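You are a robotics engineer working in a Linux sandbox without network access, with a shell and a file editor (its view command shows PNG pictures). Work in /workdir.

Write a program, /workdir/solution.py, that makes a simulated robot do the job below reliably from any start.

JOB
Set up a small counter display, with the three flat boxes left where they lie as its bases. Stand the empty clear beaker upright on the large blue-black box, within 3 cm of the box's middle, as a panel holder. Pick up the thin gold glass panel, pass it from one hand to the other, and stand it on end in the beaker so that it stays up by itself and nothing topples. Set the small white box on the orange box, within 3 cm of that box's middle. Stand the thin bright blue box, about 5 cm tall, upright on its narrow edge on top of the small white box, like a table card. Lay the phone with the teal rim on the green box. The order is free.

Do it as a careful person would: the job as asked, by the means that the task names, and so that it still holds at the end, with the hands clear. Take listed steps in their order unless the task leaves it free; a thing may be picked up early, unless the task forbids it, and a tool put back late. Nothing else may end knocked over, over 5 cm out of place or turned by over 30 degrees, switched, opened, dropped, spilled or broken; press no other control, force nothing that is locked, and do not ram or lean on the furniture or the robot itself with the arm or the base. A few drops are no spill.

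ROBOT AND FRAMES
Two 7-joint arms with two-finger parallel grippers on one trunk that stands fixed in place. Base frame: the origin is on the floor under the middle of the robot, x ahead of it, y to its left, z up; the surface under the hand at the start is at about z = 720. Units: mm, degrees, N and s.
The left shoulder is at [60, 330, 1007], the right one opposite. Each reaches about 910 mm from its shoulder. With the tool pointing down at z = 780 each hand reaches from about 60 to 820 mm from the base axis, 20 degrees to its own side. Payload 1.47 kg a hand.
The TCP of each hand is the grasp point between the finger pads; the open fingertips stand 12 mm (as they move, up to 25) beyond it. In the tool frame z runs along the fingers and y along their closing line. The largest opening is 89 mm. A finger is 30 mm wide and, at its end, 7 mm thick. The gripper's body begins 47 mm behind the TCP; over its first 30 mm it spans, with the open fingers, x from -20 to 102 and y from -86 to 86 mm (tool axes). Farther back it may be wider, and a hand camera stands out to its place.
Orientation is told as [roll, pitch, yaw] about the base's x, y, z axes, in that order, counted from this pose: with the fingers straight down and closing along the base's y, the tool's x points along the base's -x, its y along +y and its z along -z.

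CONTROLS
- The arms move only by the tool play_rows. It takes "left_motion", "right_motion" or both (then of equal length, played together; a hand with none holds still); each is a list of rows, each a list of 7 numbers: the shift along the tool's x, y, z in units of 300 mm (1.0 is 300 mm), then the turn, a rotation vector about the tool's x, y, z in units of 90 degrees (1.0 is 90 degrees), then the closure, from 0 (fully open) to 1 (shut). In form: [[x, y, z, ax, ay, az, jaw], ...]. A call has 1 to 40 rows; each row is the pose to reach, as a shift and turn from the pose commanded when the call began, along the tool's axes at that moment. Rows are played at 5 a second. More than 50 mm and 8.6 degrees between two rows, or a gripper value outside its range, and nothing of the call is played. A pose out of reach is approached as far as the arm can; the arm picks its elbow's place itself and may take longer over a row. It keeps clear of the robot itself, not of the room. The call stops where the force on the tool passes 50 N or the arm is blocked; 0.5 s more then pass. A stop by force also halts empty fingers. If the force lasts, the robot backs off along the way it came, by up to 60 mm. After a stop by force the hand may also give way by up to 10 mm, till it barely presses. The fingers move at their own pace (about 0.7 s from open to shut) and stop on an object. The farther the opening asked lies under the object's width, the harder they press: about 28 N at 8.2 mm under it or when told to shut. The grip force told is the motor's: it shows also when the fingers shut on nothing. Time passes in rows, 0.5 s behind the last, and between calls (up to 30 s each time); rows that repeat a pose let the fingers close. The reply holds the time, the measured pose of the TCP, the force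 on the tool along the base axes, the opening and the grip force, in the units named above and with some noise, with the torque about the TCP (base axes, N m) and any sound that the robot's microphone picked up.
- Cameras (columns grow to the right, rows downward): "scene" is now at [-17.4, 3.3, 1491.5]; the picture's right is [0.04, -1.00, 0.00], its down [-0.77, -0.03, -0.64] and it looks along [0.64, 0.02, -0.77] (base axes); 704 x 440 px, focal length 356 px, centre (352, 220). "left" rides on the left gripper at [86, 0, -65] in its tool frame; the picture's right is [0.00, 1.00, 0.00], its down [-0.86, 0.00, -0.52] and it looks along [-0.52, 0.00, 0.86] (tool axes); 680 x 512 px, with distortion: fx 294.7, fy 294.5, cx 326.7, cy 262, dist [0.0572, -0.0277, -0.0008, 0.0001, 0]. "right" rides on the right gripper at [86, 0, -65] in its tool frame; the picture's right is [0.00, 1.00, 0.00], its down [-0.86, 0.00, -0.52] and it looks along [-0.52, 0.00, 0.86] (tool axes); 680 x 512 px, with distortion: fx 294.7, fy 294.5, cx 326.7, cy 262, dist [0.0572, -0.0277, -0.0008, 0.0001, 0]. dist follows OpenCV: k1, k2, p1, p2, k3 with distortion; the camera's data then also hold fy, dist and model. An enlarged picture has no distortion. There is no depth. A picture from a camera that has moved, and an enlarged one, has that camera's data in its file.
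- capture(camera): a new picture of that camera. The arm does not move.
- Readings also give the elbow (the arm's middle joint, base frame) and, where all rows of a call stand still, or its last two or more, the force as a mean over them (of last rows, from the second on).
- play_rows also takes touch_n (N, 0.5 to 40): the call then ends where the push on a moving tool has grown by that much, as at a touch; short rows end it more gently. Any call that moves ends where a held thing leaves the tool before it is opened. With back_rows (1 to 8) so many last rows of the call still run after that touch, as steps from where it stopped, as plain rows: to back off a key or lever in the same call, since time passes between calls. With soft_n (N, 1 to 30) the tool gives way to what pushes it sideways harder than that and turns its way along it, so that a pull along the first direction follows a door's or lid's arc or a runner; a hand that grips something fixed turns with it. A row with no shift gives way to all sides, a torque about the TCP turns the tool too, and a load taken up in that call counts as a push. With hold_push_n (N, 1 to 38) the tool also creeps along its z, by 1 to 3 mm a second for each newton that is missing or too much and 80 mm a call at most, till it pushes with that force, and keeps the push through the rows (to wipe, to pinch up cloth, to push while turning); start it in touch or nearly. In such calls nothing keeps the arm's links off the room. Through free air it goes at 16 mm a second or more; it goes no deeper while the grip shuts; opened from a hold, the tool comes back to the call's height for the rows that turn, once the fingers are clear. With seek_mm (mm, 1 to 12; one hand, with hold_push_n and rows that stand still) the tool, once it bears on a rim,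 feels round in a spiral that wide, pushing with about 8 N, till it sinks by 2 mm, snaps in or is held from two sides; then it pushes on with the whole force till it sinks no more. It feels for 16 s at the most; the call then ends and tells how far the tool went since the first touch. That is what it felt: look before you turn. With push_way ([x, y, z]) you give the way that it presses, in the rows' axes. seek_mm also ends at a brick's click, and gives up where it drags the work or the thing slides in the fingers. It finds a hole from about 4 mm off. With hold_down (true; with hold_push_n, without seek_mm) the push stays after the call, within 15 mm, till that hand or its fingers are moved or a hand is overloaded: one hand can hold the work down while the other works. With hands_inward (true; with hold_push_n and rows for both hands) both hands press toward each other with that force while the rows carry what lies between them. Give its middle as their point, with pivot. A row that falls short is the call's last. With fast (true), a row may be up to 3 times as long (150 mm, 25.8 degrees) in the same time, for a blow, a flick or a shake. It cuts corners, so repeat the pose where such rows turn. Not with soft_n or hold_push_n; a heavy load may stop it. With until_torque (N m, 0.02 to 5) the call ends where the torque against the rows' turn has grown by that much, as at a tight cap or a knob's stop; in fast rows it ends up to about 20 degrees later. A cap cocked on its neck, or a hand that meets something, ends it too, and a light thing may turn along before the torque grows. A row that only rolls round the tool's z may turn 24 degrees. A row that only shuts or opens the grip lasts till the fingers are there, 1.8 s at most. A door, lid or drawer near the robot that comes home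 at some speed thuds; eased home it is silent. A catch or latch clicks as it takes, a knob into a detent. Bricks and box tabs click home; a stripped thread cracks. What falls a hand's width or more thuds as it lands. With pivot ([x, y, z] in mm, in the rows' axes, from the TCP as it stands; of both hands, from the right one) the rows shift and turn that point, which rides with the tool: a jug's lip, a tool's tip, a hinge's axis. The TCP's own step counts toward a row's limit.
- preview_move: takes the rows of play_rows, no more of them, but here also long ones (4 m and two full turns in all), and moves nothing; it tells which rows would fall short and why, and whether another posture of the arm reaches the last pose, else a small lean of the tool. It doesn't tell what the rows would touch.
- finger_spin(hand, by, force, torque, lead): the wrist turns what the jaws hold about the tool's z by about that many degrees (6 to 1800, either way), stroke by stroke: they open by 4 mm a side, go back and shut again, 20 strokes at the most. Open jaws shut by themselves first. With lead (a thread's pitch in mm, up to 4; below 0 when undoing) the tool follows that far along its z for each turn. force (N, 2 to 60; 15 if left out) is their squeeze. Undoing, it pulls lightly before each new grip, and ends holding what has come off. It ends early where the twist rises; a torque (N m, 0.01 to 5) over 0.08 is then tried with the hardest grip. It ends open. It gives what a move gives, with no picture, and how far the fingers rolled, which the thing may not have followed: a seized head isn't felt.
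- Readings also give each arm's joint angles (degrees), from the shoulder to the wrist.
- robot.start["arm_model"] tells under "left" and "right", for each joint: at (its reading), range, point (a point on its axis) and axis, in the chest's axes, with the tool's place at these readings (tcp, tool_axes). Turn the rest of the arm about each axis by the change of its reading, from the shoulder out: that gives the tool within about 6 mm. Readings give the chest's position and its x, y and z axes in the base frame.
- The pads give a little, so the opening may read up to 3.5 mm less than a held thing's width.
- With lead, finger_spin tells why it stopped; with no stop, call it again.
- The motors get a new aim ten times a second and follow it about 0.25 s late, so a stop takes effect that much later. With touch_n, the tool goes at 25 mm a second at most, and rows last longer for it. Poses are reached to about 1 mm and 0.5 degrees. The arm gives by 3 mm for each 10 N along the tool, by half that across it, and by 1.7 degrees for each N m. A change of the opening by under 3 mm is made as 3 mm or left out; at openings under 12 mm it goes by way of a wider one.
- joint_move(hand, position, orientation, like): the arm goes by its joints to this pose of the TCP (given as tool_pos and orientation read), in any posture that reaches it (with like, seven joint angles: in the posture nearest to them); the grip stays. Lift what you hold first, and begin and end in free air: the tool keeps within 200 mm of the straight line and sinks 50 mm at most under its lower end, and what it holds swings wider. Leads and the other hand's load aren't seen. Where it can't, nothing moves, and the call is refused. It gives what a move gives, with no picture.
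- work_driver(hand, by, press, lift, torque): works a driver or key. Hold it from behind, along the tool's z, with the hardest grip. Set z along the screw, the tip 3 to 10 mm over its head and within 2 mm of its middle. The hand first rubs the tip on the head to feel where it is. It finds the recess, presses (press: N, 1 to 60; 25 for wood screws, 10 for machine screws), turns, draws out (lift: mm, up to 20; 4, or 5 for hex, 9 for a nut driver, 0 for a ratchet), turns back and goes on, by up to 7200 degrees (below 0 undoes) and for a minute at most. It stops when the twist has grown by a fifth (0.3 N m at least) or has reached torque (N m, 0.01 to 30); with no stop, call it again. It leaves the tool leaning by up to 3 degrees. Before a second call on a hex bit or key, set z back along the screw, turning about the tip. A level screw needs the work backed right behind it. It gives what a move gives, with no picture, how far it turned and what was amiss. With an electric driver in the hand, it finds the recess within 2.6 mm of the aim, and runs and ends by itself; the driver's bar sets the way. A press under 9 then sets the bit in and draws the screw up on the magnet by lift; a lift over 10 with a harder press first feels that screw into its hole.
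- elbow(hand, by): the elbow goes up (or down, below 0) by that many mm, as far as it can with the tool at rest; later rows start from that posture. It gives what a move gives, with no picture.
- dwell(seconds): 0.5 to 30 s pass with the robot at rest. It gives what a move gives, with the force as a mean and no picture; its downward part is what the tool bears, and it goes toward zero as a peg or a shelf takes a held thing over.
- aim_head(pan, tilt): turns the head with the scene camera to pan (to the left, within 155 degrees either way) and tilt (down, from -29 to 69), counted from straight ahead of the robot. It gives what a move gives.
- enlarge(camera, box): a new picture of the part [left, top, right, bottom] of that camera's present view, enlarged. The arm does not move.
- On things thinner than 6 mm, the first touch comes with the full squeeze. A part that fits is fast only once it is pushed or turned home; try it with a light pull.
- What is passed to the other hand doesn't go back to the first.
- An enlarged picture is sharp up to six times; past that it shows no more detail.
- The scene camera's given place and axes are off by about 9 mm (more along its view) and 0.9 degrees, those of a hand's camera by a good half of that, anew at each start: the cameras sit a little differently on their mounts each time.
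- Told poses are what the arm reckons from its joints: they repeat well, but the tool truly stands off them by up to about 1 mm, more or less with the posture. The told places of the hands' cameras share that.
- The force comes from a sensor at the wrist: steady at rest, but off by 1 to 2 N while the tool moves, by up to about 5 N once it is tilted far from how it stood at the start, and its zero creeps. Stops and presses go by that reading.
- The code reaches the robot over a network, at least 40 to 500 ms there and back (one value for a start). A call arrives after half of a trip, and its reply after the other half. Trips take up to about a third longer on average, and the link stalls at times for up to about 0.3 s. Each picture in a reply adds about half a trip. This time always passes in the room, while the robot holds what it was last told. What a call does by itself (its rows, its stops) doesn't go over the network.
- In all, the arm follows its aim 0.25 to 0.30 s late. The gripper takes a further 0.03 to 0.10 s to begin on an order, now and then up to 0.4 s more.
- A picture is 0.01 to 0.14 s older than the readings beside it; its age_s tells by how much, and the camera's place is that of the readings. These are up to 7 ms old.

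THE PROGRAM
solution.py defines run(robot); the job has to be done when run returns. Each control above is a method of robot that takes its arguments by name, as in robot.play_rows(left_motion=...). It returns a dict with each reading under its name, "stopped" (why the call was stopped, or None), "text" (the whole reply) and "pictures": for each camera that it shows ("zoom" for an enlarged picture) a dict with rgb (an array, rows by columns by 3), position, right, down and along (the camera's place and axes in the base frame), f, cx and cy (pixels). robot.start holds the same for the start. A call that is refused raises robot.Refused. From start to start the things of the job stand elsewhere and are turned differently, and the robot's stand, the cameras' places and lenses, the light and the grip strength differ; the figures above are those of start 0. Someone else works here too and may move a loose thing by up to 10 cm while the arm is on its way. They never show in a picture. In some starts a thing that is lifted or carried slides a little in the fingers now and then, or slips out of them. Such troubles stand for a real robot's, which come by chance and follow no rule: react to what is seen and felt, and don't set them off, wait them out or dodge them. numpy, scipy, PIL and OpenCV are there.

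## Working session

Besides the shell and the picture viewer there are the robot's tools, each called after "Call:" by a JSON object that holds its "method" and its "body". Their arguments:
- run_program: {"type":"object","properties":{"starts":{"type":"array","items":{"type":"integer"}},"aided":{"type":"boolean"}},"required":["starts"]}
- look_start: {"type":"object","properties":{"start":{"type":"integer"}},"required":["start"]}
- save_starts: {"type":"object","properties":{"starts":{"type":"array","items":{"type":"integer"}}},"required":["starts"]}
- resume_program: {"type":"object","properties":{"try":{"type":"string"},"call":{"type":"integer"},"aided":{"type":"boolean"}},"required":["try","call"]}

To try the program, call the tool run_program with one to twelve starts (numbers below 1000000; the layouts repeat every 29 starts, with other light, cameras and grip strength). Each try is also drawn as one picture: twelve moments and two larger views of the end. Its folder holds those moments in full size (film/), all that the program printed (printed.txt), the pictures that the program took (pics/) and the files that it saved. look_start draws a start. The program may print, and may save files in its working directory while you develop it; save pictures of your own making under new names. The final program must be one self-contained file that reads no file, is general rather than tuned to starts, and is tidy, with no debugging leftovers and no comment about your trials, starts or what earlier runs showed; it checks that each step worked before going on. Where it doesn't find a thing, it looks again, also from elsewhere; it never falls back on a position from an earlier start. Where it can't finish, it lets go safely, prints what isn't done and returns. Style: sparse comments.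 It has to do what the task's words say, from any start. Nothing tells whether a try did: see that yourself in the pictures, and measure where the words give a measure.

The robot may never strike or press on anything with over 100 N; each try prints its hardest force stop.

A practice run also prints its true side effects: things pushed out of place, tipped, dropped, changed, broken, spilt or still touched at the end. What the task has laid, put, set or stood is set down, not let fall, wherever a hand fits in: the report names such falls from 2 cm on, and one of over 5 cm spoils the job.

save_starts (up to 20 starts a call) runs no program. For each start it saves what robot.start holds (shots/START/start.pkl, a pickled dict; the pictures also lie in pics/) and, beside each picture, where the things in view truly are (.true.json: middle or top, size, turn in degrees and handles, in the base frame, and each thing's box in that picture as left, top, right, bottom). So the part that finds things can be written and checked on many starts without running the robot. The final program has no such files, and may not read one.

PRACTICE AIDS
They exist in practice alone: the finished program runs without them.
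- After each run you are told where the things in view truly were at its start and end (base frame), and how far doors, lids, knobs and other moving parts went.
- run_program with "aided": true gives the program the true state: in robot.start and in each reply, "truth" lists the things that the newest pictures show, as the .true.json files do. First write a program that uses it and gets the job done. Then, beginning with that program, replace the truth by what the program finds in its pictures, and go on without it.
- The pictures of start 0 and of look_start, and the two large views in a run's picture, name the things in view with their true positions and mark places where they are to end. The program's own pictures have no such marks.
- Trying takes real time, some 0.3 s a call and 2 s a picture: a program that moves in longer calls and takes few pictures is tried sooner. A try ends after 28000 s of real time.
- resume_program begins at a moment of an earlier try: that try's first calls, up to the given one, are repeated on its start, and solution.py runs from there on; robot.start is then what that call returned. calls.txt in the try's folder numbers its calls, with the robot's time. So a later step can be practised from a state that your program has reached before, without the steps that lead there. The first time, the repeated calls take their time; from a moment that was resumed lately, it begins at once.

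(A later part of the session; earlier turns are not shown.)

```bash
cd /workdir; awk '/^\[361\]/{f=1} /^\[452\]/{f=0} f' runs/025_start32/dbg.txt | cut -c1-215; echo; awk '/^\[437\]/{f=1} /^\[515\]/{f=0} f' runs/025_start35/dbg.txt | grep -v travel | cut -c1-215 | head -50
```

```text
[361]       truth panel ([316.0, 59.0, 871.0], -90.0, 0) [870.0, 872.0]
[361]   < track True panel [315.4, 58.6, 871.0] yaw 0 tilt 0 ERR [-0.6, -0.4, 0.0] share [0.34, 0.8, 0.27, 0.79] 
[361]  < plan panel cost 5.6 left 
[361]  > pick_up (call 168 pic 46) panel left own 3.5 lean 38
[370]   < travel left [315.7, 10.9, 940.3] [-0.1, -37.8, 90.1] gap 88.8 grip 0.0 F [-0.5, -0.5, 0.6] span 500 J [15, 27, 57, 100, -32, 103, -10]  
[370]   < track True panel [317.0, 57.7, 871.0] yaw 0 tilt 0 ERR [1.0, -1.3, 0.0] share [0.35, 0.36, 0.38, 0.95] 
[374]   < feel False left [317.1, 8.8, 870.0] [0.1, -38.1, 90.1] gap 88.8 grip 0.1 F [-0.4, -1.0, 0.4] span 485 J [16, 34, 54, 104, -36, 97, -6]  
[376]   < set_opening left 62 gap 71.0 grip 27.3 F [-0.2, -0.1, 0.8] 
[378]  > stand_panel (call 175 pic 47) panel left
[382]    < travel left [315.5, 58.5, 1021.0] [0.3, 52.0, 77.5] gap 71.0 grip 27.3 F [0.1, -0.9, 1.3] span 279 J [3, -30, 14, 147, 62, 75, -113]  
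[382]       truth panel ([315.0, 60.0, 970.0], -43.0, 90) [895.0, 1045.0]
[382]       truth panel ([315.0, 60.0, 970.0], -47.0, 90) [895.0, 1045.0]
[382]    < refit panel [320.7, 59.5, 954.3] yaw -13 tilt 90 ERR [5.7, -0.5, -15.7] share [0.19] in hand [-53.9  -5.   39.4] [142.5   2.5 -86.2] 
[382]    < track False beaker [316.2, 59.5, 812.5] yaw -0 tilt 0 ERR [1.2, -6.5, -0.5] share [0.19, 0.33] 
[382]   < aim_panel seat [316.2  59.5 856.5] 
[392]   < feel True left [314.4, 58.3, 993.1] [6.9, 52.4, 83.0] gap 71.0 grip 26.8 F [0.2, -0.5, 1.6] span 273 J [4, -26, 14, 148, 63, 73, -114] stopped in row 30 (left hand): the force on the tool changed by as muc
[396]    < travel left [315.6, 58.2, 1038.0] [7.7, 51.9, 57.7] gap 71.0 grip 27.2 F [-0.1, -0.9, 1.2] span 384 J [6, -11, 11, 126, 48, 93, -120]  
[396]       truth panel ([313.0, 62.0, 987.0], -41.0, 90) [910.0, 1064.0]
[396]    < refit panel [315.3, 60.9, 978.6] yaw -39 tilt 90 ERR [2.3, -1.1, -8.4] share [0.31] in hand [-48.   -3.   34.9] [142.6   1.4 -88. ] 
[396]    < track True beaker [315.9, 64.2, 812.5] yaw -0 tilt 0 ERR [0.9, -1.8, -0.5] share [0.82, 0.18, 0.36, 0.79] 
[396]   < aim_panel seat [315.9  64.2 856.5] 
[404]   < feel True left [299.4, 75.7, 996.8] [-6.2, 52.8, 46.2] gap 71.0 grip 26.6 F [-0.4, -1.2, 2.8] span 328 J [6, -16, 9, 138, 50, 86, -134] stopped in row 19 (left hand): the force on the tool changed by as mu
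[408]    < travel left [314.4, 62.7, 1030.4] [3.7, 52.6, 80.0] gap 71.0 grip 27.8 F [-0.2, -0.9, 1.1] span 286 J [5, -30, 11, 146, 61, 77, -110]  
[408]       truth panel ([313.0, 64.0, 979.0], -7.0, 90) [903.0, 1055.0]
[408]       truth panel ([313.0, 64.0, 979.0], -8.0, 90) [903.0, 1055.0]
[408]    < refit panel [318.4, 63.4, 963.2] yaw -13 tilt 90 ERR [5.4, -0.6, -15.8] share [0.23] in hand [-54.2  -6.4  39.4] [142.5   2.7 -86.2] 
[408]    < track True beaker [315.0, 64.0, 812.5] yaw -0 tilt 0 ERR [-0.0, -2.0, 0.5] share [0.23, 0.66] 
[408]   < aim_panel seat [315.   64.  856.5] 
[418]   < feel True left [312.6, 62.9, 993.3] [6.8, 52.2, 82.5] gap 71.0 grip 27.3 F [-0.2, -0.8, 2.1] span 272 J [4, -26, 12, 148, 62, 74, -114] stopped in row 30 (left hand): the force on the tool changed by as mu
[422]    < travel left [313.6, 62.7, 1038.0] [8.0, 52.0, 58.0] gap 71.0 grip 27.2 F [-0.3, -1.1, 1.1] span 381 J [7, -11, 10, 127, 47, 93, -120]  
[422]       truth panel ([311.0, 66.0, 987.0], -40.0, 90) [909.0, 1064.0]
[422]       truth panel ([311.0, 66.0, 987.0], -39.0, 90) [909.0, 1064.0]
[422]    < refit panel [313.8, 65.1, 978.2] yaw -38 tilt 90 ERR [2.8, -0.9, -8.8] share [0.32] in hand [-48.5  -3.8  34.9] [142.6   1.1 -88.5] 
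[422]    < track True beaker [315.9, 64.4, 812.5] yaw -0 tilt 0 ERR [0.9, -1.6, -0.5] share [0.32, 0.73] 
[422]   < aim_panel seat [315.9  64.4 856.5] 
[431]   < feel True left [308.9, 66.9, 994.7] [1.9, 52.7, 52.7] gap 71.0 grip 26.9 F [-0.3, -1.1, 2.5] span 350 J [8, -11, 9, 134, 49, 87, -129] stopped in row 28 (left hand): the force on the tool changed by as muc
[433]     !! left [309.3, 67.2, 1040.5] [2.6, 53.0, 53.3] gap 71.0 grip 27.0 F [0.0, -1.1, 0.6] span 371 J [8, -14, 8, 129, 48, 93, -124] 
[433]     !! right [359.7, -499.9, 1050.1] [0.1, 0.2, 90.3] gap 88.4 grip 0.0 F [-0.2, -0.8, -0.8] span 395 J [-30, -26, 0, 128, 0, 78, 60] 
[433] Setback: the panel does not clear the beaker's rim
[433]  > review (call 199 pic 55) 
[441]   < travel left [359.3, 500.3, 1049.8] [-0.3, 0.1, -89.8] gap 71.0 grip 26.7 F [-0.8, -1.2, -0.1] span 396 J [-48, -27, 15, 128, 7, 79, 54]  
[441]       truth panel ([360.0, 460.0, 1019.0], 91.0, 38) [972.0, 1065.0]
[441]   < track True blue box [396.0, 281.6, 796.0] yaw -124 tilt 0 ERR [0.0, -1.4, 0.0] share [1.0, 1.0, 1.0, 1.0] 
[441]   < track True phone [439.7, -373.5, 746.0] yaw 56 tilt 0 ERR [0.7, 0.5, 0.0] share [0.71, 0.71, 0.68, 0.7] 
[441]   < track True beaker [313.8, 64.0, 812.5] yaw -0 tilt 0 ERR [-1.2, -2.0, -0.5] share [0.71, 0.34, 0.42, 0.72] 
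[441]  < review [] 
[441]  > stand_panel (call 205 pic 59) panel left

[437]       truth panel ([553.0, 124.0, 871.0], -89.0, 0) [870.0, 872.0]
[437]   < track True panel [554.2, 123.9, 871.0] yaw 1 tilt 0 ERR [1.2, -0.1, 0.0] share [0.27, 0.1, 0.36, 0.78] 
[437]  < plan panel cost 5.2 right 
[437]  > pick_up (call 188 pic 56) panel right own 4.5 lean 38
[446]   < track True panel [553.7, 125.0, 871.0] yaw 1 tilt 0 ERR [0.7, 1.0, 0.0] share [0.35, 0.35, 0.43, 0.98] 
[450]   < feel False right [554.3, 69.6, 869.6] [-0.1, -38.2, 90.7] gap 88.4 grip 0.0 F [0.2, 0.5, -0.3] span 482 J [16, 29, 18, 104, 44, 36, 86]  
[453]   < set_opening right 62 gap 70.8 grip 20.5 F [0.0, 0.1, 0.5] 
[455]  > stand_panel (call 195 pic 57) panel right
[460]       truth panel ([554.0, 125.0, 971.0], 4.0, 90) [897.0, 1046.0]
[460]       truth panel ([554.0, 125.0, 971.0], -2.0, 90) [897.0, 1046.0]
[460]    < refit panel [560.7, 125.9, 961.5] yaw 77 tilt 87 ERR [6.7, 0.9, -9.5] share [0.04] in hand [-47.8  -1.8  45. ] [139.    1.1 -88.8] 
[460]    < track True beaker [552.4, 124.6, 812.5] yaw -89 tilt 0 ERR [1.4, -0.4, -0.5] share [0.04, 0.72] 
[464]       truth panel ([546.0, 124.0, 982.0], 16.0, 86) [907.0, 1058.0]
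[464]    < refit panel [551.7, 125.1, 973.6] yaw 78 tilt 90 ERR [5.7, 1.1, -8.4] share [0.33] in hand [-46.8  -2.6  43.4] [139.1   1.3 -88.5] 
[464]    < track True beaker [552.2, 124.7, 812.5] yaw -89 tilt 0 ERR [1.2, -0.3, -0.5] share [0.33, 0.66] 
[464]   < aim_panel seat [552.2 124.7 856.5] 
[474]   < feel True right [549.0, 119.5, 998.9] [2.7, 49.1, 169.4] gap 70.8 grip 20.3 F [0.4, 0.2, 2.0] span 527 J [52, 25, 4, 91, -58, 59, 97] stopped in row 28 (right hand): the force on the tool changed by as mu 
[477]       truth panel ([545.0, 123.0, 980.0], 21.0, 87) [904.0, 1056.0]
[477]    < refit panel [550.8, 124.4, 971.9] yaw 78 tilt 90 ERR [5.8, 1.4, -8.1] share [0.34] in hand [-47.   -2.4  42.8] [139.3   1.1 -88.9] 
[477]    < track True beaker [551.9, 124.6, 812.5] yaw -89 tilt 0 ERR [0.9, -0.4, 0.5] share [0.34, 0.68] 
[477]   < aim_panel seat [551.9 124.6 856.5] 
[486]   < feel True right [547.6, 116.9, 999.7] [-0.2, 49.5, 167.2] gap 70.8 grip 20.8 F [0.0, 0.1, 2.1] span 519 J [51, 24, 4, 93, -59, 57, 99] stopped in row 26 (right hand): the force on the tool changed by as mu
[490]       truth panel ([547.0, 124.0, 979.0], 22.0, 87) [904.0, 1055.0]
[490]    < refit panel [551.9, 124.6, 971.5] yaw 78 tilt 90 ERR [4.9, 1.6, -7.5] share [0.32] in hand [-47.   -2.4  42.3] [139.4   1.  -89.1] 
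[490]    < track True beaker [552.2, 124.9, 812.5] yaw -89 tilt 0 ERR [1.2, -0.1, 0.5] share [0.32, 0.69] 
[490]   < aim_panel seat [552.2 124.9 856.5] 
[500]   < feel True right [550.0, 119.3, 998.7] [1.6, 49.1, 168.5] gap 70.8 grip 20.9 F [0.2, 0.1, 2.9] span 526 J [51, 25, 4, 91, -58, 58, 97] stopped in row 28 (right hand): the force on the tool changed by as mu 
[503]       truth panel ([547.0, 123.0, 980.0], 16.0, 87) [904.0, 1055.0]
[503]    < refit panel [552.8, 124.2, 971.8] yaw 78 tilt 90 ERR [5.8, 1.2, -8.2] share [0.07] in hand [-46.8  -2.4  42.5] [139.4   1.  -89.3] 
[503]    < track True beaker [552.2, 124.8, 812.5] yaw -89 tilt 0 ERR [1.2, -0.2, 0.5] share [0.07, 0.68] 
[503]   < aim_panel seat [552.2 124.8 856.5] 
[513]   < feel True right [549.4, 121.3, 998.8] [1.7, 49.1, 168.8] gap 70.8 grip 20.4 F [0.4, 0.1, 3.1] span 527 J [51, 25, 5, 91, -58, 58, 97] stopped in row 29 (right hand): the force on the tool changed by as mu 
[514]     !! left [361.1, 498.8, 1050.5] [0.3, -0.1, -90.2] gap 88.8 grip 0.0 F [0.3, 0.1, -0.2] span 395 J [-29, -26, 0, 128, 0, 78, 60] 
[514]     !! right [548.8, 121.1, 1044.2] [1.5, 49.1, 168.6] gap 70.8 grip 20.4 F [0.4, -0.1, 1.0] span 539 J [51, 23, 5, 87, -56, 62, 92] 
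[514] Setback: the panel does not clear the beaker's rim
[514]  > review (call 222 pic 67) 
[520]       truth panel ([358.0, -456.0, 1016.0], -90.0, 38) [969.0, 1063.0]
[520]   < track True blue box [591.8, 409.4, 796.0] yaw 22 tilt 0 ERR [0.8, 1.4, 0.0] share [1.0, 1.0, 1.0, 1.0] 
[520]   < track True phone [492.6, -238.0, 746.0] yaw 30 tilt 0 ERR [3.6, -1.0, 0.0] share [0.78, 0.8, 0.78, 0.8] 
[520]   < track True beaker [553.1, 125.3, 812.5] yaw -89 tilt 0 ERR [2.1, 0.3, -0.5] share [0.57, 0.74, 0.68, 0.76] 
[520]  < review [] 
[520]  > stand_panel (call 227 pic 71) panel right
[528]       truth panel ([549.0, 125.0, 980.0], 9.0, 87) [905.0, 1055.0]
[528]    < refit panel [554.0, 126.3, 971.6] yaw 78 tilt 90 ERR [5.0, 1.3, -8.4] share [0.33] in hand [-47.   -2.4  42.6] [139.3   0.9 -89.2] 
[528]    < track True beaker [552.2, 124.9, 812.5] yaw -89 tilt 0 ERR [1.2, -0.1, -0.5] share [0.33, 0.68] 
[528]   < aim_panel seat [552.2 124.9 856.5] 
[536]   < feel True right [546.3, 110.1, 1000.7] [-4.4, 49.2, 164.1] gap 70.8 grip 21.1 F [0.5, 0.1, 2.4] span 506 J [51, 22, 3, 96, -59, 54, 101] stopped in row 22 (right hand): the force on the tool changed by as 
[540]       truth panel ([547.0, 124.0, 978.0], 13.0, 87) [903.0, 1054.0]
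[540]       truth panel ([547.0, 124.0, 979.0], 12.0, 87) [903.0, 1054.0]
[540]    < refit panel [552.8, 125.2, 970.7] yaw 78 tilt 90 ERR [5.8, 1.2, -8.3] share [0.07] in hand [-47.   -2.2  42.8] [139.4   0.9 -89.4] 
```

```bash
cd /workdir; ls; cat build.sh; wc -l src/*.py src_022/*.py; md5sum solution.py final_022.py
```

```text
base0.py
brief.sh
build.sh
cal.pkl
dbg.txt
ed.py
extra.py
fake.py
fakeall.sh
final_022.py
gm.py
kin0.py
lanes_pic.py
log.pkl
mk_states.py
mkinject.py
mosaic.py
o1.txt
o2.txt
order.py
pics
rh.py
rp.py
rr.py
runs
shots
show.py
solution.py
src
src_014
src_017
src_018
src_020
src_022
src_aided
start0
stats0.py
t1.py
t2.py
t3.py
t4.py
t5.py
t6.py
t7.py
t8.py
t_213.py
t_213b.py
t_b10.py
t_bg.py
t_cases.py
t_dbg.py
t_edge.py
t_g.py
t_gone.py
t_lanes.py
t_lean.py
t_low.py
t_print.py
t_print2.py
t_r6.py
t_refit.py
t_route.py
t_seek.py
t_stand.py
t_top.py
t_top2.py
t_top3.py
t_trk.py
t_trunk.py
tab.py
v
vh.py
#!/bin/bash
# ./build.sh [dev [extra.py]]
cd /workdir
cat src/a_geom.py src/b_arm.py src/c_plan.py src/d_view.py src/e_eyes.py src/f_job.py > /tmp/sol.py
if [ "$1" = dev ]; then cat src/z_dev.py $2 >> /tmp/sol.py; fi
python3 -m py_compile /tmp/sol.py && cp /tmp/sol.py solution.py; wc -l solution.py
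   162 src/a_geom.py
   211 src/b_arm.py
   208 src/c_plan.py
   213 src/d_view.py
   169 src/e_eyes.py
   555 src/f_job.py
   104 src/z_dev.py
   145 src_022/a_geom.py
   211 src_022/b_arm.py
   196 src_022/c_plan.py
   213 src_022/d_view.py
   166 src_022/e_eyes.py
   543 src_022/f_job.py
   104 src_022/z_dev.py
  3200 total
ef73ac8df1d64033cfa3f4b1aaf55407  solution.py
b29dfd67c87900b25a825c0bcf4d8406  final_022.py
```

```bash
cd /workdir; cat src/f_job.py
```

```text
# ---------------------------------------------------------------- the job

LOOKOUTS = (((420, 130, 1010), 0, 0), ((560, 40, 980), 90, 12), ((640, 200, 980), 180, 20), ((520, 330, 1000), 270, 0))
LOOKOUT_SHIFTS = ((0, 0, 0), (-90, 110, 10))
LEEWAY = {"beaker": 20, "white box": 20, "blue box": 13, "phone": 28, "panel": 30}
FOOT = 76.1  # a grip on the beaker's foot is narrower than this, one near its rim wider
PITCH = 360 / BEAKER_FACETS
EASY, DETOUR = 12.0, 6.0
MOST_TRIES = 8
BOWS = (0, -0.12, 0.12, -0.25, 0.25, -0.4, 0.4)


class Job:
    def __init__(self, robot):
        self.robot, self.readings = robot, dict(robot.start)
        self.arms = {side: Arm(robot, self.readings, side) for side in ("left", "right")}
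        self.eyes = Eyes(robot, self.arms)
        self.things, self.unseen, self.fallen, self.tried = self.eyes.things, [], set(), {name: [] for name in GOALS}
        self.panel_arms, self.passed, self.widest = list(self.arms.values())[::-1], False, 0.0

    def other(self, arm):
        return self.arms["right" if arm.side == "left" else "left"]

    def arms_for(self, thing):
        return self.panel_arms if thing.name == "panel" else self.arms.values()

    def loads(self):
        return [arm.load for arm in self.arms.values() if arm.load]

    def space(self, floor=TABLE, without=None):
        table = Thing("table", shift(self.eyes.edge + 392, 0, TABLE), (800, 1600, 0))
        return Space([thing for thing in (*self.things.values(), table) if thing.top > floor + 1
                      and thing.name != without and thing not in self.loads()], self.eyes.clutter)

    def done(self, name):
        """Whether the thing is in its place and was set down there; one that fell there is to be set anew."""
        thing, base = self.things.get(name), self.things.get(GOALS[name])
        if not thing or not base or thing in self.loads() or name in self.fallen or thing.offset_from(base) > LEEWAY[name]:
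            return False
        if name == "panel":
            return thing.on_end and base.foot - 10 < thing.foot < base.top - 20
        return thing.upright and abs(thing.foot - base.top) < 6

    # ------------------------------------------------------------ getting about

    def lowest_route(self, arm, goal, bow, space):
        """The lowest route on which the arm and its load keep clear, with less margin near a cramped end."""
        gap = max(arm.gap, arm.opening)
        points = np.vstack([finger_points(gap)] + ([apply(arm.in_hand, arm.load.skin)] if arm.load else []))

        def margins(poses):
            swept = np.concatenate([arm.outline(poses, gap), apply(poses, points)], 1)
            return np.min([space.known.clearance(swept), space.clutter.clearance(swept) + 10, swept[..., 2].min(1) - TABLE], 0)

        first, last = np.maximum(margins(np.array([arm.pose, goal])) - 1, 12)
        for height in np.arange(min(arm.pose[2, 3], goal[2, 3]), 1200, 20):
            legs = arm.route(goal, height, bow)
            growth = 4 * np.arange(len(legs[1]))
            if (margins(legs[1]) > np.minimum(first + growth, last + growth[::-1]).clip(0, 26)).all():
                break
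        return legs

    def hazard(self, arm, poses, space):
        """Grows with awkward postures, with how high a load is carried and with how little of the way is over bare table."""
        hazards = 2.0 * np.isinf(arm.strain(poses)) + 0.05
        if arm.load:
            load = apply(poses @ arm.in_hand, arm.load.skin)
            bare = (self.eyes.bare > 0) & (space.known.maps[-1] == 0)
            hazards += (load[..., 2].min(1) - TABLE) / 100 * (1.3 - bare[cells(load)].mean(1))
        return hazards.sum()

    def travel(self, arm, goal):
        space = self.space()
        legs = min((self.lowest_route(arm, goal, bow, space) for bow in BOWS), key=lambda legs: self.hazard(arm, legs[1], space))
        arm.move([*np.vstack(legs)[1:-1], goal])
        arm.raise_elbow()

    def park(self, arm):
        goal = shift(360, arm.sign * 500, 1050) @ turn(z=arm.sign * 270) @ DOWN
        if not arm.load:
            arm.opening = OPEN
        if apart(arm.pose, goal)[0] > 20:
            self.travel(arm, goal)
        arm.unwind()

    def stand_back(self):
        """Takes the hands up and away from the things, with what they still hold."""
        for arm in self.arms.values():
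            if arm.load and not arm.holds():
                self.fallen.add(self.things.pop(arm.load.name).name)
                arm.load = None
            if arm.pose[2, 3] < 970:
                if not arm.load:
                    arm.set_opening(arm.gap + 20, 2)
                arm.rise(HOVER)

    # ------------------------------------------------------------ looking

    def sweep(self, offset):
        """Pictures of the table from all sides, by the hands that are free."""
        views = []
        for arm in self.arms.values():
            self.park(self.other(arm))
            for position, yaw, lean in [] if arm.load else LOOKOUTS[::1 if arm.posture(arm.pose)[1] < 0 else -1]:
                x, y, z = np.add(position, offset)
                self.travel(arm, shift(x, arm.sign * y, z) @ turn(y=-lean) @ turn(z=arm.sign * yaw) @ DOWN)
                views.append(self.eyes.look(arm.side))
            self.park(arm)
        return views + self.eyes.overview()

    def survey(self):
        self.readings.update(self.robot.aim_head(pan=0, tilt=50))
        views = []
        for offset in LOOKOUT_SHIFTS:
            views += self.sweep(offset)
            self.unseen = self.eyes.take_stock(views)
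            if not self.unseen:
                break
        self.eyes.carve(views)

    def look_from(self, arm, pose, opening=OPEN):
        for idle in self.arms.values():
            if idle is not arm or arm.twist() > 55:
                self.park(idle)
        arm.opening = opening
        self.travel(arm, pose)
        return self.eyes.look(arm.side)

    def find_top(self, thing):
        """Looks at one end of a toppled box; its top is the end that bears print."""
        space, options = self.space(without=thing.name), []
        for arm, end, distance in product(self.arms.values(), (1, -1), (70, 110)):
            way = end * thing.pose[:3, 2]
            pose = frame(thing.centre + distance * (way + UP), -UP, way)
            sight = thing.centre + way * thing.size[2] / 2 + np.arange(10, 60, 10)[:, None] * (way + UP)
            cost = arm.strain(pose) + space.hand_cost(arm, pose[None], OPEN)[0] + space.cost(sight) + distance / 40 - 30 * way[2]
            options.append((np.inf if arm.load else cost, arm, end, pose))
        cost, arm, end, pose = by_cost(options)
        if np.isfinite(cost):
            view = self.look_from(arm, pose)
            if self.eyes.track(thing, [view]) and view.shows_print(thing, end) != (end > 0):
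                thing.pose = thing.pose @ turn(x=180)

    def unconfirmed(self, names, views):
        """Follows the things in the views, the top ones first; one that is in place vouches for those under it."""
        missing, vouched = [], []
        for name in names:
            if name in vouched or name in self.things and self.eyes.track(self.things[name], views):
                vouched += [GOALS[name]] if name in GOALS and self.done(name) else []
            else:
                missing.append(name)
        return missing

    def review(self):
        for arm in sorted(self.arms.values(), key=lambda arm: arm.load is not None):
            self.park(arm)
        names = [name for name in (*reversed(GOALS), *BASES) if self.things.get(name) not in self.loads()]
        missing = self.unconfirmed(names, self.eyes.overview() + [self.eyes.look(side) for side in self.arms])
        self.unseen = [name for name in names if name in missing + self.unseen]
        for offset in LOOKOUT_SHIFTS:
            if self.unseen:
                views = self.sweep(offset)
                self.unseen = [name for name in self.unconfirmed(self.unseen, views) if not self.eyes.seek(name, views)]
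        for thing in self.things.values():
            if thing.name.endswith("box") and not thing.upright and thing not in self.loads():
                self.find_top(thing)

    # ------------------------------------------------------------ planning

    def spots_on_base(self, thing):
        base, period = self.things[GOALS[thing.name]], 90 if thing.name.endswith("box") else 180
        along = 0 if base.name in ROUND else heading(base.pose[:3, 0])
        centre = shift(*base.centre[:2], base.top + thing.size[2] / 2) @ turn(z=along)
        yaws = np.arange(0, 360, 15)
        costs = np.minimum(yaws % period, -yaws % period) / 15 * (thing.name not in ROUND)
        poses = [centre @ turn(z=yaw) for yaw in yaws]
        floor = TABLE if thing.name == "panel" else base.top
        return Spots(thing, poses, costs, self.space(floor, thing.name), floor)

    def spots_on_table(self, thing):
        """Bare places between the arms, where a thing can wait for another grip; a toppled one may lie across there."""
        tilts = (0, -40, 40, -140, 140) if thing.name == "panel" else (0,)
        rests = [(turn(z=yaw) @ turn(x=tilt), DETOUR) for yaw, tilt in product(range(0, 360, 30), tilts)]
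        if thing.name in TOPPLED_SLIDES and not thing.upright:
            rests += [(turn(x=tilt) @ turn(z=roll), 10 * DETOUR) for tilt, roll in product((-90, 90), range(0, 360, 90))]
        places = np.array([shift(x, y, TABLE) for x, y in product(range(360, 700, 25), range(-250, 200, 25))])
        poses = np.vstack([places @ shift(z=Thing(thing.name, rest).height / 2) @ rest for rest, _ in rests])
        costs = np.repeat([cost for _, cost in rests], len(places)) + norm(poses[:, :2, 3] - (520, -100)) / 80
        costs += sum(3 + 3 * (norm(poses[:, :2, 3] - tool[:2, 3]) < 120) for tool in self.tried[thing.name])
        bare = self.eyes.bare[cells(apply(poses, thing.skin))].all(1)
        return Spots(thing, poses[bare], costs[bare], self.space(TABLE, thing.name), TABLE)

    def seat(self, arm, in_hand, space):
        """The cost and the pose of the panel in the beaker, held like this and set across the beaker's widest."""
        poses = np.array([seated(self.things["beaker"], self.widest + k * PITCH, held_end(in_hand)) for k in range(BEAKER_FACETS)])
        tools = poses @ inverse(in_hand)
        return by_cost(zip(reach_cost(arm, tools, 120) + space.hand_cost(arm, tools, OPEN), poses))

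    def meeting(self, giver, in_hand, space):
        """The cost, the panel's pose and the other hand's hold on its free end for the handover."""
        taker, end = self.other(giver), -held_end(in_hand)
        places = (OFFERS if giver.side == "right" else MIRROR @ OFFERS @ MIRROR @ turn(z=180)) @ turn(z=90 - 90 * end)
        gives = places @ inverse(in_hand)
        give_costs = giver.strain(gives) + (places[:, 2, 3] - 880) / 100 + 4 * (1 + gives[:, 2, 2])
        best = np.inf, None, None
        for lean, flip in product((0, -15, 15), (0, 180)):
            hold = frame((0, end * 63, 0), (0, -end, 0), UP) @ turn(z=flip) @ turn(y=lean) @ shift(z=27 - tip_length(71))
            takes, waits = places @ hold, places @ hold @ shift(z=-60)
            costs = give_costs + taker.strain(takes) + taker.strain(waits) + 4 * (1 + takes[:, 2, 2])
            costs += (lean / 15) ** 2 + self.seat(taker, inverse(hold), space)[0]

            def crowding(rows):
                return space.cost(apply(places[rows], self.things["panel"].skin)) + sum(
                    space.hand_cost(arm, poses[rows], OPEN) for arm, poses in ((giver, gives), (taker, takes), (taker, waits)))

            if costs.min() < best[0] and hands_apart(inverse(in_hand), hold) > 20:
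                cost, row = settle(costs, crowding)
                best = by_cost([best, (cost, places[row], hold)])
        return best

    def places(self, thing):
        """Where a thing may be laid. The panel is laid only across the beaker, where it can be gripped well."""
        return [self.spots_on_base(thing)] + ([] if thing.name == "panel" else [self.spots_on_table(thing)])

    def panel_cost(self, arm, in_hand, space):
        return (self.seat if self.passed else self.meeting)(arm, in_hand, space)[0]

    def plan(self, thing):
        """The cheapest way to take the thing and to go on with it, as (cost, arm, grasp)."""
        def onward(arm, grasp):
            laid = min(spots.best(arm, grasp.in_hand, grasp.width)[0] for spots in places)
            return min(self.panel_cost(arm, grasp.in_hand, space), laid + 5 * DETOUR) if thing.name == "panel" else laid

        if thing.name == "panel":
            floor = TABLE - 40 if thing.foot < TABLE + 5 else TABLE
        else:
            floor = thing.foot if TABLE < thing.foot < TABLE + 60 else TABLE
        candidates, space, places = grasps(thing, floor), self.space(floor, thing.name), self.places(thing)
        for grasp, tool in product(candidates, self.tried[thing.name]):
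            grasp.cost += 6 * np.less(apart(grasp.pose, tool), (8, 5)).all()
        best = np.inf, None, None
        for arm in self.arms_for(thing):
            weighed = set()
            for cost, grasp in rank_grasps(arm, candidates, space, floor):
                if cost < best[0] and grasp.in_hand.tobytes() not in weighed:
                    weighed.add(grasp.in_hand.tobytes())
                    best = by_cost([best, (cost + onward(arm, grasp), arm, grasp)])
        return best

    def slipway(self, thing):
        """The cells over which a thing may be dragged."""
        return (self.eyes.bare > 0) | footprint(thing, 8) | (MAP_X < self.eyes.edge + 12) & (thing.name == "panel")

    def drags(self, thing, courses, gap):
        """The ways to drag a thing under the fingertips through two poses each, as (cost, arm, tool poses, end)."""
        space, slipway, ways = self.space(TABLE, thing.name), self.slipway(thing), []
        holds, hold_costs = presses(thing, gap)
        for stop, end in courses:
            legs = (thing.pose, stop), (stop, end)
            path = np.array([blend(*leg, t) for leg in legs for t in np.linspace(0, 1, 20)])
            swept, tools = apply(path, thing.skin), path @ holds[:, None]
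            clearances = space.known.clearance(swept)
            if clearances.min() > min(clearances[0], 6) - 2 and slipway[cells(swept)].all():
                effort = sum(0.03 * distance + 6 * angle / (distance + 1) for distance, angle in (apart(*leg) for leg in legs))
                borne = apply(tools[:, -1], finger_points(gap))[..., 0].min(1) > self.eyes.edge + 15
                effort += np.maximum(12 - clearances, 0).mean() + 3 * space.cost(swept[-1] * [1, 1, 0] + TABLE * UP)
                for arm in self.arms_for(thing):
                    costs = hold_costs + arm.strain(tools[:, ::3]).max(1) + reach_cost(arm, tools[:, 0])
                    cost, row = settle(np.where(borne, costs, np.inf), lambda rows: [
                        space.hand_cost(arm, poses, gap, TABLE - 5).max() for poses in tools[rows, ::3]])
                    ways += [(cost + effort, arm, tools[row], end)] if np.isfinite(cost) else []
        return sorted(ways, key=lambda way: way[0])

    def short_drags(self, thing, spins, gap):
        ends = [shift(*far * turn(z=yaw)[:3, 0]) @ about(thing.centre, turn(z=spin)) @ thing.pose
                for yaw, far, spin in product(range(0, 360, 20), (45, 70, 95, 120, 160), spins)]
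        return self.drags(thing, [(blend(thing.pose, end, 0.5), end) for end in ends
                                  if all(norm((end - tool)[:2, 3]) > 40 for tool in self.tried[thing.name])], gap)

    def way_out(self, thing):
        """The arm, gap and tool poses that drag a thing into the open, or the flat panel on toward the table's edge."""
        if thing.name != "panel" or thing.height > 10:
            return next(((arm, 14, tools) for _, arm, tools, _ in self.short_drags(thing, (0,), 14)), None)
        ends = [shift(self.eyes.edge + 24, y, thing.centre[2]) @ turn(z=yaw) for y, yaw in product(range(-400, 401, 40), (90, -90))]
        courses = [(shift(back) @ end, end) for end, back in product(ends, range(0, 421, 60))]
        for _, arm, tools, end in self.drags(thing, courses, 44)[:30]:
            if self.plan(Thing("panel", end))[1]:
                return arm, 44, tools
        free = self.slipway(thing) & (self.space(TABLE, "panel").known.maps[1] == 0)
        rest = drag_lengths("panel", free, (MAP_X < self.eyes.edge + 24) & (abs(MAP_Y) < 300))
        ways = sorted(self.short_drags(thing, (0, -30, 30, -60, 60), 44), key=lambda way: way[0] + rest(way[3]) / 10)
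        return next(((arm, 44, tools) for _, arm, tools, _ in ways), None)

    def covered(self, thing):
        return any((footprint(thing, 12) & footprint(other)).any() for other in self.things.values() if other.foot > thing.top - 1)

    def due(self):
        """The things that are not yet in place and whose base is ready for them."""
        for name, base in GOALS.items():
            ready = self.done(base) if base in GOALS else base in self.things
            if ready and name in self.things and not self.done(name) and len(self.tried[name]) < MOST_TRIES:
                yield self.things[name]

    def next_step(self):
        """The first thing that is easy to take now; a hard one waits till the others have made room."""
        hard = []
        for thing in self.due():
            cost, arm, grasp = self.plan(thing)
            if cost < EASY and not self.covered(thing):
                return thing, arm, grasp
            hard += [(thing, arm, grasp)] if arm else []
        return min(reversed(hard), key=lambda step: len(self.tried[step[0].name]) + 3 * self.covered(step[0]), default=None)

    # ------------------------------------------------------------ handling

    def approach(self, thing, arm, grasp):
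        """Comes over the thing and looks at it from there. Returns the arm, the grasp and the pose for it."""
        for _ in range(4):
            planned = thing.pose
            if not self.eyes.track(thing, [self.look_from(arm, shift(z=HOVER) @ grasp.pose, grasp.opening)]):
                self.unseen.append(thing.name)
                raise Trouble(f"the {thing.name} is not where it was")
            distance, angle = apart(planned, thing.pose)
            if distance < 8 and angle < 6:
                return arm, grasp, thing.pose @ inverse(planned) @ grasp.pose
            _, arm, grasp = self.plan(thing)
            if not arm:
                break
        raise Trouble(f"no way to take the {thing.name}")

    def make_room(self):
        """Drags a low thing that no grip can reach to where one can. Tells whether there was one."""
        for thing in self.due():
            way = thing.foot < TABLE + 5 and thing.height < (70 if thing.name == "panel" else 48) and self.way_out(thing)
            if way:
                (arm, gap, tools), planned = way, thing.centre
                self.tried[thing.name].append(tools[0])
                self.eyes.track(thing, [self.look_from(arm, shift(z=HOVER) @ tools[0], gap)])
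                if norm(thing.centre - planned) < 8:
                    arm.move([shift(z=12) @ tools[0]])
                    if arm.feel([shift(z=-thing.height / 2 - 5) @ tools[0]], 3, 3):
                        arm.call(shift(z=arm.pose[2, 3] - tools[0, 2, 3]) @ tools, hold_push_n=7)
                        thing.pose = tools[-1] @ inverse(tools[0]) @ thing.pose
                        thing.drop_level()
                    arm.follow([shift(z=HOVER) @ arm.pose], 0.6)
                self.review()
                return True
        return False

    def square_up(self, arm, thing, pose):
        """Turns a thing that is gripped askew to the pose, where it lies, and grips it anew."""
        start, opening = arm.pose, arm.opening
        arm.follow([pose @ inverse(thing.pose) @ start], 0.4)
        arm.set_opening(OPEN, 2)
        thing.pose = pose
        arm.move([start], 0.6)
        arm.set_opening(opening, 4)

    def pick_up(self, thing, arm, grasp):
        self.tried[thing.name].append(grasp.pose)
        arm, grasp, goal = self.approach(thing, arm, grasp)
        arm.move([shift(z=GRIP_DEPTH[thing.name] + 12) @ goal])
        if arm.feel([goal], 5):
            raise Trouble(f"a finger met something on its way around the {thing.name}")
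        if thing.name not in GLASS and len(self.tried[thing.name]) < 3 and self.eyes.look(arm.side).shows_wood(thing):
            raise Trouble(f"the {thing.name} is no longer between the fingers")
        if grasp.on_floor:
            advance = (tip_length(grasp.width) - tip_length(arm.gap)) * abs(goal[2, 2])
            touched = arm.feel([shift(z=-advance - 5) @ goal], 1.5, 3)
            arm.move([shift(z=arm.pose[2, 3] + advance - 1.5 - goal[2, 3] if touched else 1) @ goal])
        arm.set_opening(grasp.width - SQUEEZE, 4)
        if arm.holds() and arm.gap > grasp.width + 0.6 and apart(thing.pose, goal @ grasp.in_hand)[1] > 2:
            self.square_up(arm, thing, goal @ grasp.in_hand)
        if not arm.holds() or not -6.5 < arm.gap - grasp.width < (5 if thing.name == "white box" else 2):
            raise Trouble(f"the grip on the {thing.name} failed")
        if thing.name == "beaker" and not thing.upright and (arm.gap > FOOT) != (inverse(grasp.in_hand)[2, 3] > 0):
            thing.pose = thing.pose @ turn(x=180)
            raise Trouble("the beaker lies with its mouth the other way")
        arm.load, arm.in_hand = thing, grasp.in_hand
        if thing.name == "panel":
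            self.panel_arms = [arm]
        arm.rise(50, 0.4)

    def gauge(self, arm):
        """Grips the standing beaker at four headings; the openings tell across which it is widest."""
        start, centre, gaps = arm.pose, arm.load.centre, [arm.gap]
        way = -arm.sign * np.sign(arm.posture(start)[1])
        arm.load = None
        for k in (1, 2, 3):
            arm.set_opening(OPEN)
            arm.call([about(centre, turn(z=way * k * PITCH / 4)) @ start])
            arm.set_opening(gaps[0] - SQUEEZE, 2)
            gaps.append(arm.gap)
        if np.ptp(gaps) > 4:
            raise Trouble("the beaker does not stand between the fingers")
        self.widest = heading(start[:3, 1]) + way * heading((gaps[0] - gaps[2], gaps[1] - gaps[3])) / BEAKER_FACETS

    def lower(self, arm, goal):
        """Brings the load down until it is borne; one that hangs askew is pressed level. Tells whether it has landed."""
        touched = arm.feel([shift(z=5) @ goal], 4) or arm.feel([shift(z=-8) @ goal], 1.2)
        if arm.pose[2, 3] > goal[2, 3] + 6:
            arm.feel([shift(z=-3) @ goal], 2, 9)
        return touched and arm.pose[2, 3] < goal[2, 3] + 30

    def let_go(self, arm, pose):
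        thing = arm.load
        if thing.name == "beaker":
            self.gauge(arm)
        arm.load, thing.pose = None, pose
        self.fallen.discard(thing.name)
        arm.set_opening(arm.gap + 20, 3)
        arm.rise(HOVER)

    def set_down(self, arm):
        thing, base = arm.load, self.things[GOALS[arm.load.name]]
        for _ in range(3):
            planned = base.pose
            cost, pose = by_cost(spots.best(arm, arm.in_hand, arm.gap) for spots in self.places(thing))
            if not np.isfinite(cost):
                raise Trouble(f"no place for the {thing.name}")
            self.travel(arm, shift(z=40) @ pose @ inverse(arm.in_hand))
            self.eyes.track(base, [self.eyes.look(arm.side)])
            if apart(planned, base.pose)[0] < 12:
                base.pose = planned
                break
        if not self.lower(arm, pose @ inverse(arm.in_hand)):
            raise Trouble(f"the {thing.name} did not land where it should")
        self.let_go(arm, pose)
        if thing.name != "beaker" and not self.eyes.track(thing, [self.eyes.look(arm.side)]):
            raise Trouble(f"the {thing.name} did not stay where it was set")

    def pass_panel(self, giver):
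        taker, panel = self.other(giver), giver.load
        for _ in range(3):
            cost, place, hold = self.meeting(giver, giver.in_hand, self.space())
            if not np.isfinite(cost):
                raise Trouble("no way to pass the panel")
            self.park(taker)
            self.travel(giver, place @ inverse(giver.in_hand))
            self.travel(taker, place @ hold @ shift(z=-60))
            self.eyes.refit(giver, [self.eyes.close_up(panel.centre, 350)] + [self.eyes.look(side) for side in self.arms])
            if apart(place, panel.pose)[1] < 10:
                break
        goal = panel.pose @ hold
        taker.move([goal @ shift(z=-40)])
        if not taker.feel([goal], 5):
            taker.set_opening(panel.size[0] - SQUEEZE, 4)
        if not taker.holds():
            taker.set_opening(OPEN)
            taker.move([goal @ shift(z=-60)])
            raise Trouble("the other hand missed the panel")
        giver.load, taker.load, taker.in_hand = None, panel, inverse(hold)
        self.panel_arms, self.passed = [taker], True
        giver.set_opening(OPEN, 2)
        giver.move([giver.pose @ shift(z=-70)])
        self.park(giver)

    def way_in(self, arm, seat):
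        """One corner of the panel dips in and runs against the wall, so that the other clears the rim."""
        beaker = self.things["beaker"]
        side = seat[:3, 0] * np.sign(seat[:3, 0] @ (arm.shoulder - beaker.centre))
        upright = shift(*(MOUTH - arm.load.size[0] / 2) * side + (beaker.height - SEAT - 9) * UP) @ seat
        tilted = about(beaker.centre + beaker.height / 2 * UP + MOUTH * side, turn(*13 * np.cross(UP, side))) @ upright
        stages = ((tilted, -9, 18), (tilted, -9, 0), (tilted, 2.5, 0), (upright, 2.5, -2), (seat, 0, 65))
        return [shift(*over * side + up * UP) @ pose @ inverse(arm.in_hand) for pose, over, up in stages]

    def aim_panel(self, arm):
        """Hangs the panel over the beaker and measures both. Returns the pose in which it is to stand."""
        panel, beaker = arm.load, self.things["beaker"]
        for _ in range(3):
            cost, seat = self.seat(arm, arm.in_hand, self.space())
            if not np.isfinite(cost):
                raise Trouble("no way to bring the panel to the beaker")
            self.travel(arm, shift(z=115) @ seat @ inverse(arm.in_hand))
            views = [self.eyes.look(arm.side), self.eyes.close_up(panel.centre - 60 * UP, 450)]
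            self.eyes.refit(arm, views)
            self.eyes.track(beaker, views)
            if panel.offset_from(beaker) < 6:
                break
        return shift(*beaker.centre[:2] - seat[:2, 3]) @ seat

    def stand_panel(self, arm):
        panel = arm.load
        for _ in range(4):
            seat = self.aim_panel(arm)
            start, *path = self.way_in(arm, seat)
            arm.move([start], 0.5)
            if not arm.feel(path, 4):
                break
            arm.rise(45)
        else:
            raise Trouble("the panel does not clear the beaker's rim")
        for twist in (0, 2, -1, 1):
            pose = about(seat[:3, 3], turn(z=twist * PITCH / 4)) @ seat
            goal = pose @ inverse(arm.in_hand)
            path = [shift(z=8) @ arm.pose, shift(z=arm.pose[2, 3] + 8 - goal[2, 3]) @ goal] if twist else []
            if not (arm.feel(path + [shift(z=8) @ goal], 4) or arm.feel([shift(z=-30) @ goal], 1.2)):
                arm.rise(150)
                raise Trouble("the beaker is not under the panel")
            if arm.pose[2, 3] < goal[2, 3] + 18:
                break
        self.let_go(arm, panel.pose)
        if not self.eyes.track(panel, [self.eyes.look(arm.side), self.eyes.close_up(panel.centre, 450)]):
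            raise Trouble("the panel did not stay where it was set")

    def advance(self):
        """Does the next piece of the job; tells whether there was one."""
        arm = next((arm for arm in self.arms.values() if arm.load), None)
        if not arm:
            step = self.next_step()
            if not step:
                return self.make_room()
            self.pick_up(*step)
        elif arm.load.name == "panel" and np.isfinite(self.panel_cost(arm, arm.in_hand, self.space())):
            (self.stand_panel if self.passed else self.pass_panel)(arm)
        else:
            self.set_down(arm)
        return True

    def give_up(self):
        """Lays down what a hand still holds."""
        self.stand_back()
        for arm in self.arms.values():
            if arm.load:
                cost, pose = self.spots_on_table(arm.load).best(arm, arm.in_hand, arm.gap)
                if np.isfinite(cost):
                    self.travel(arm, shift(z=40) @ pose @ inverse(arm.in_hand))
                    self.lower(arm, pose @ inverse(arm.in_hand))
                    self.let_go(arm, pose)
            self.park(arm)

    def attempt(self, action):
        try:
            return action()
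        except (Trouble, self.robot.Refused) as trouble:
            print("Setback:", trouble)

    def round(self):
        """Looks the table over and does what is left; tells whether nothing was."""
        self.stand_back()
        self.review() if self.things else self.survey()
        return not sum(1 for _ in takewhile(lambda _: self.advance(), range(24)))

    def run(self):
        if not any(self.attempt(self.round) for _ in range(10)):
            self.attempt(self.give_up)
        for name, base in GOALS.items():
            if not self.done(name):
                print(f"Not done: the {name} is not in its place at the {base}.")
            elif name in self.unseen:
                print(f"Not confirmed: the {name} was set down but is not seen there.")


def run(robot):
    Job(robot).run()
```

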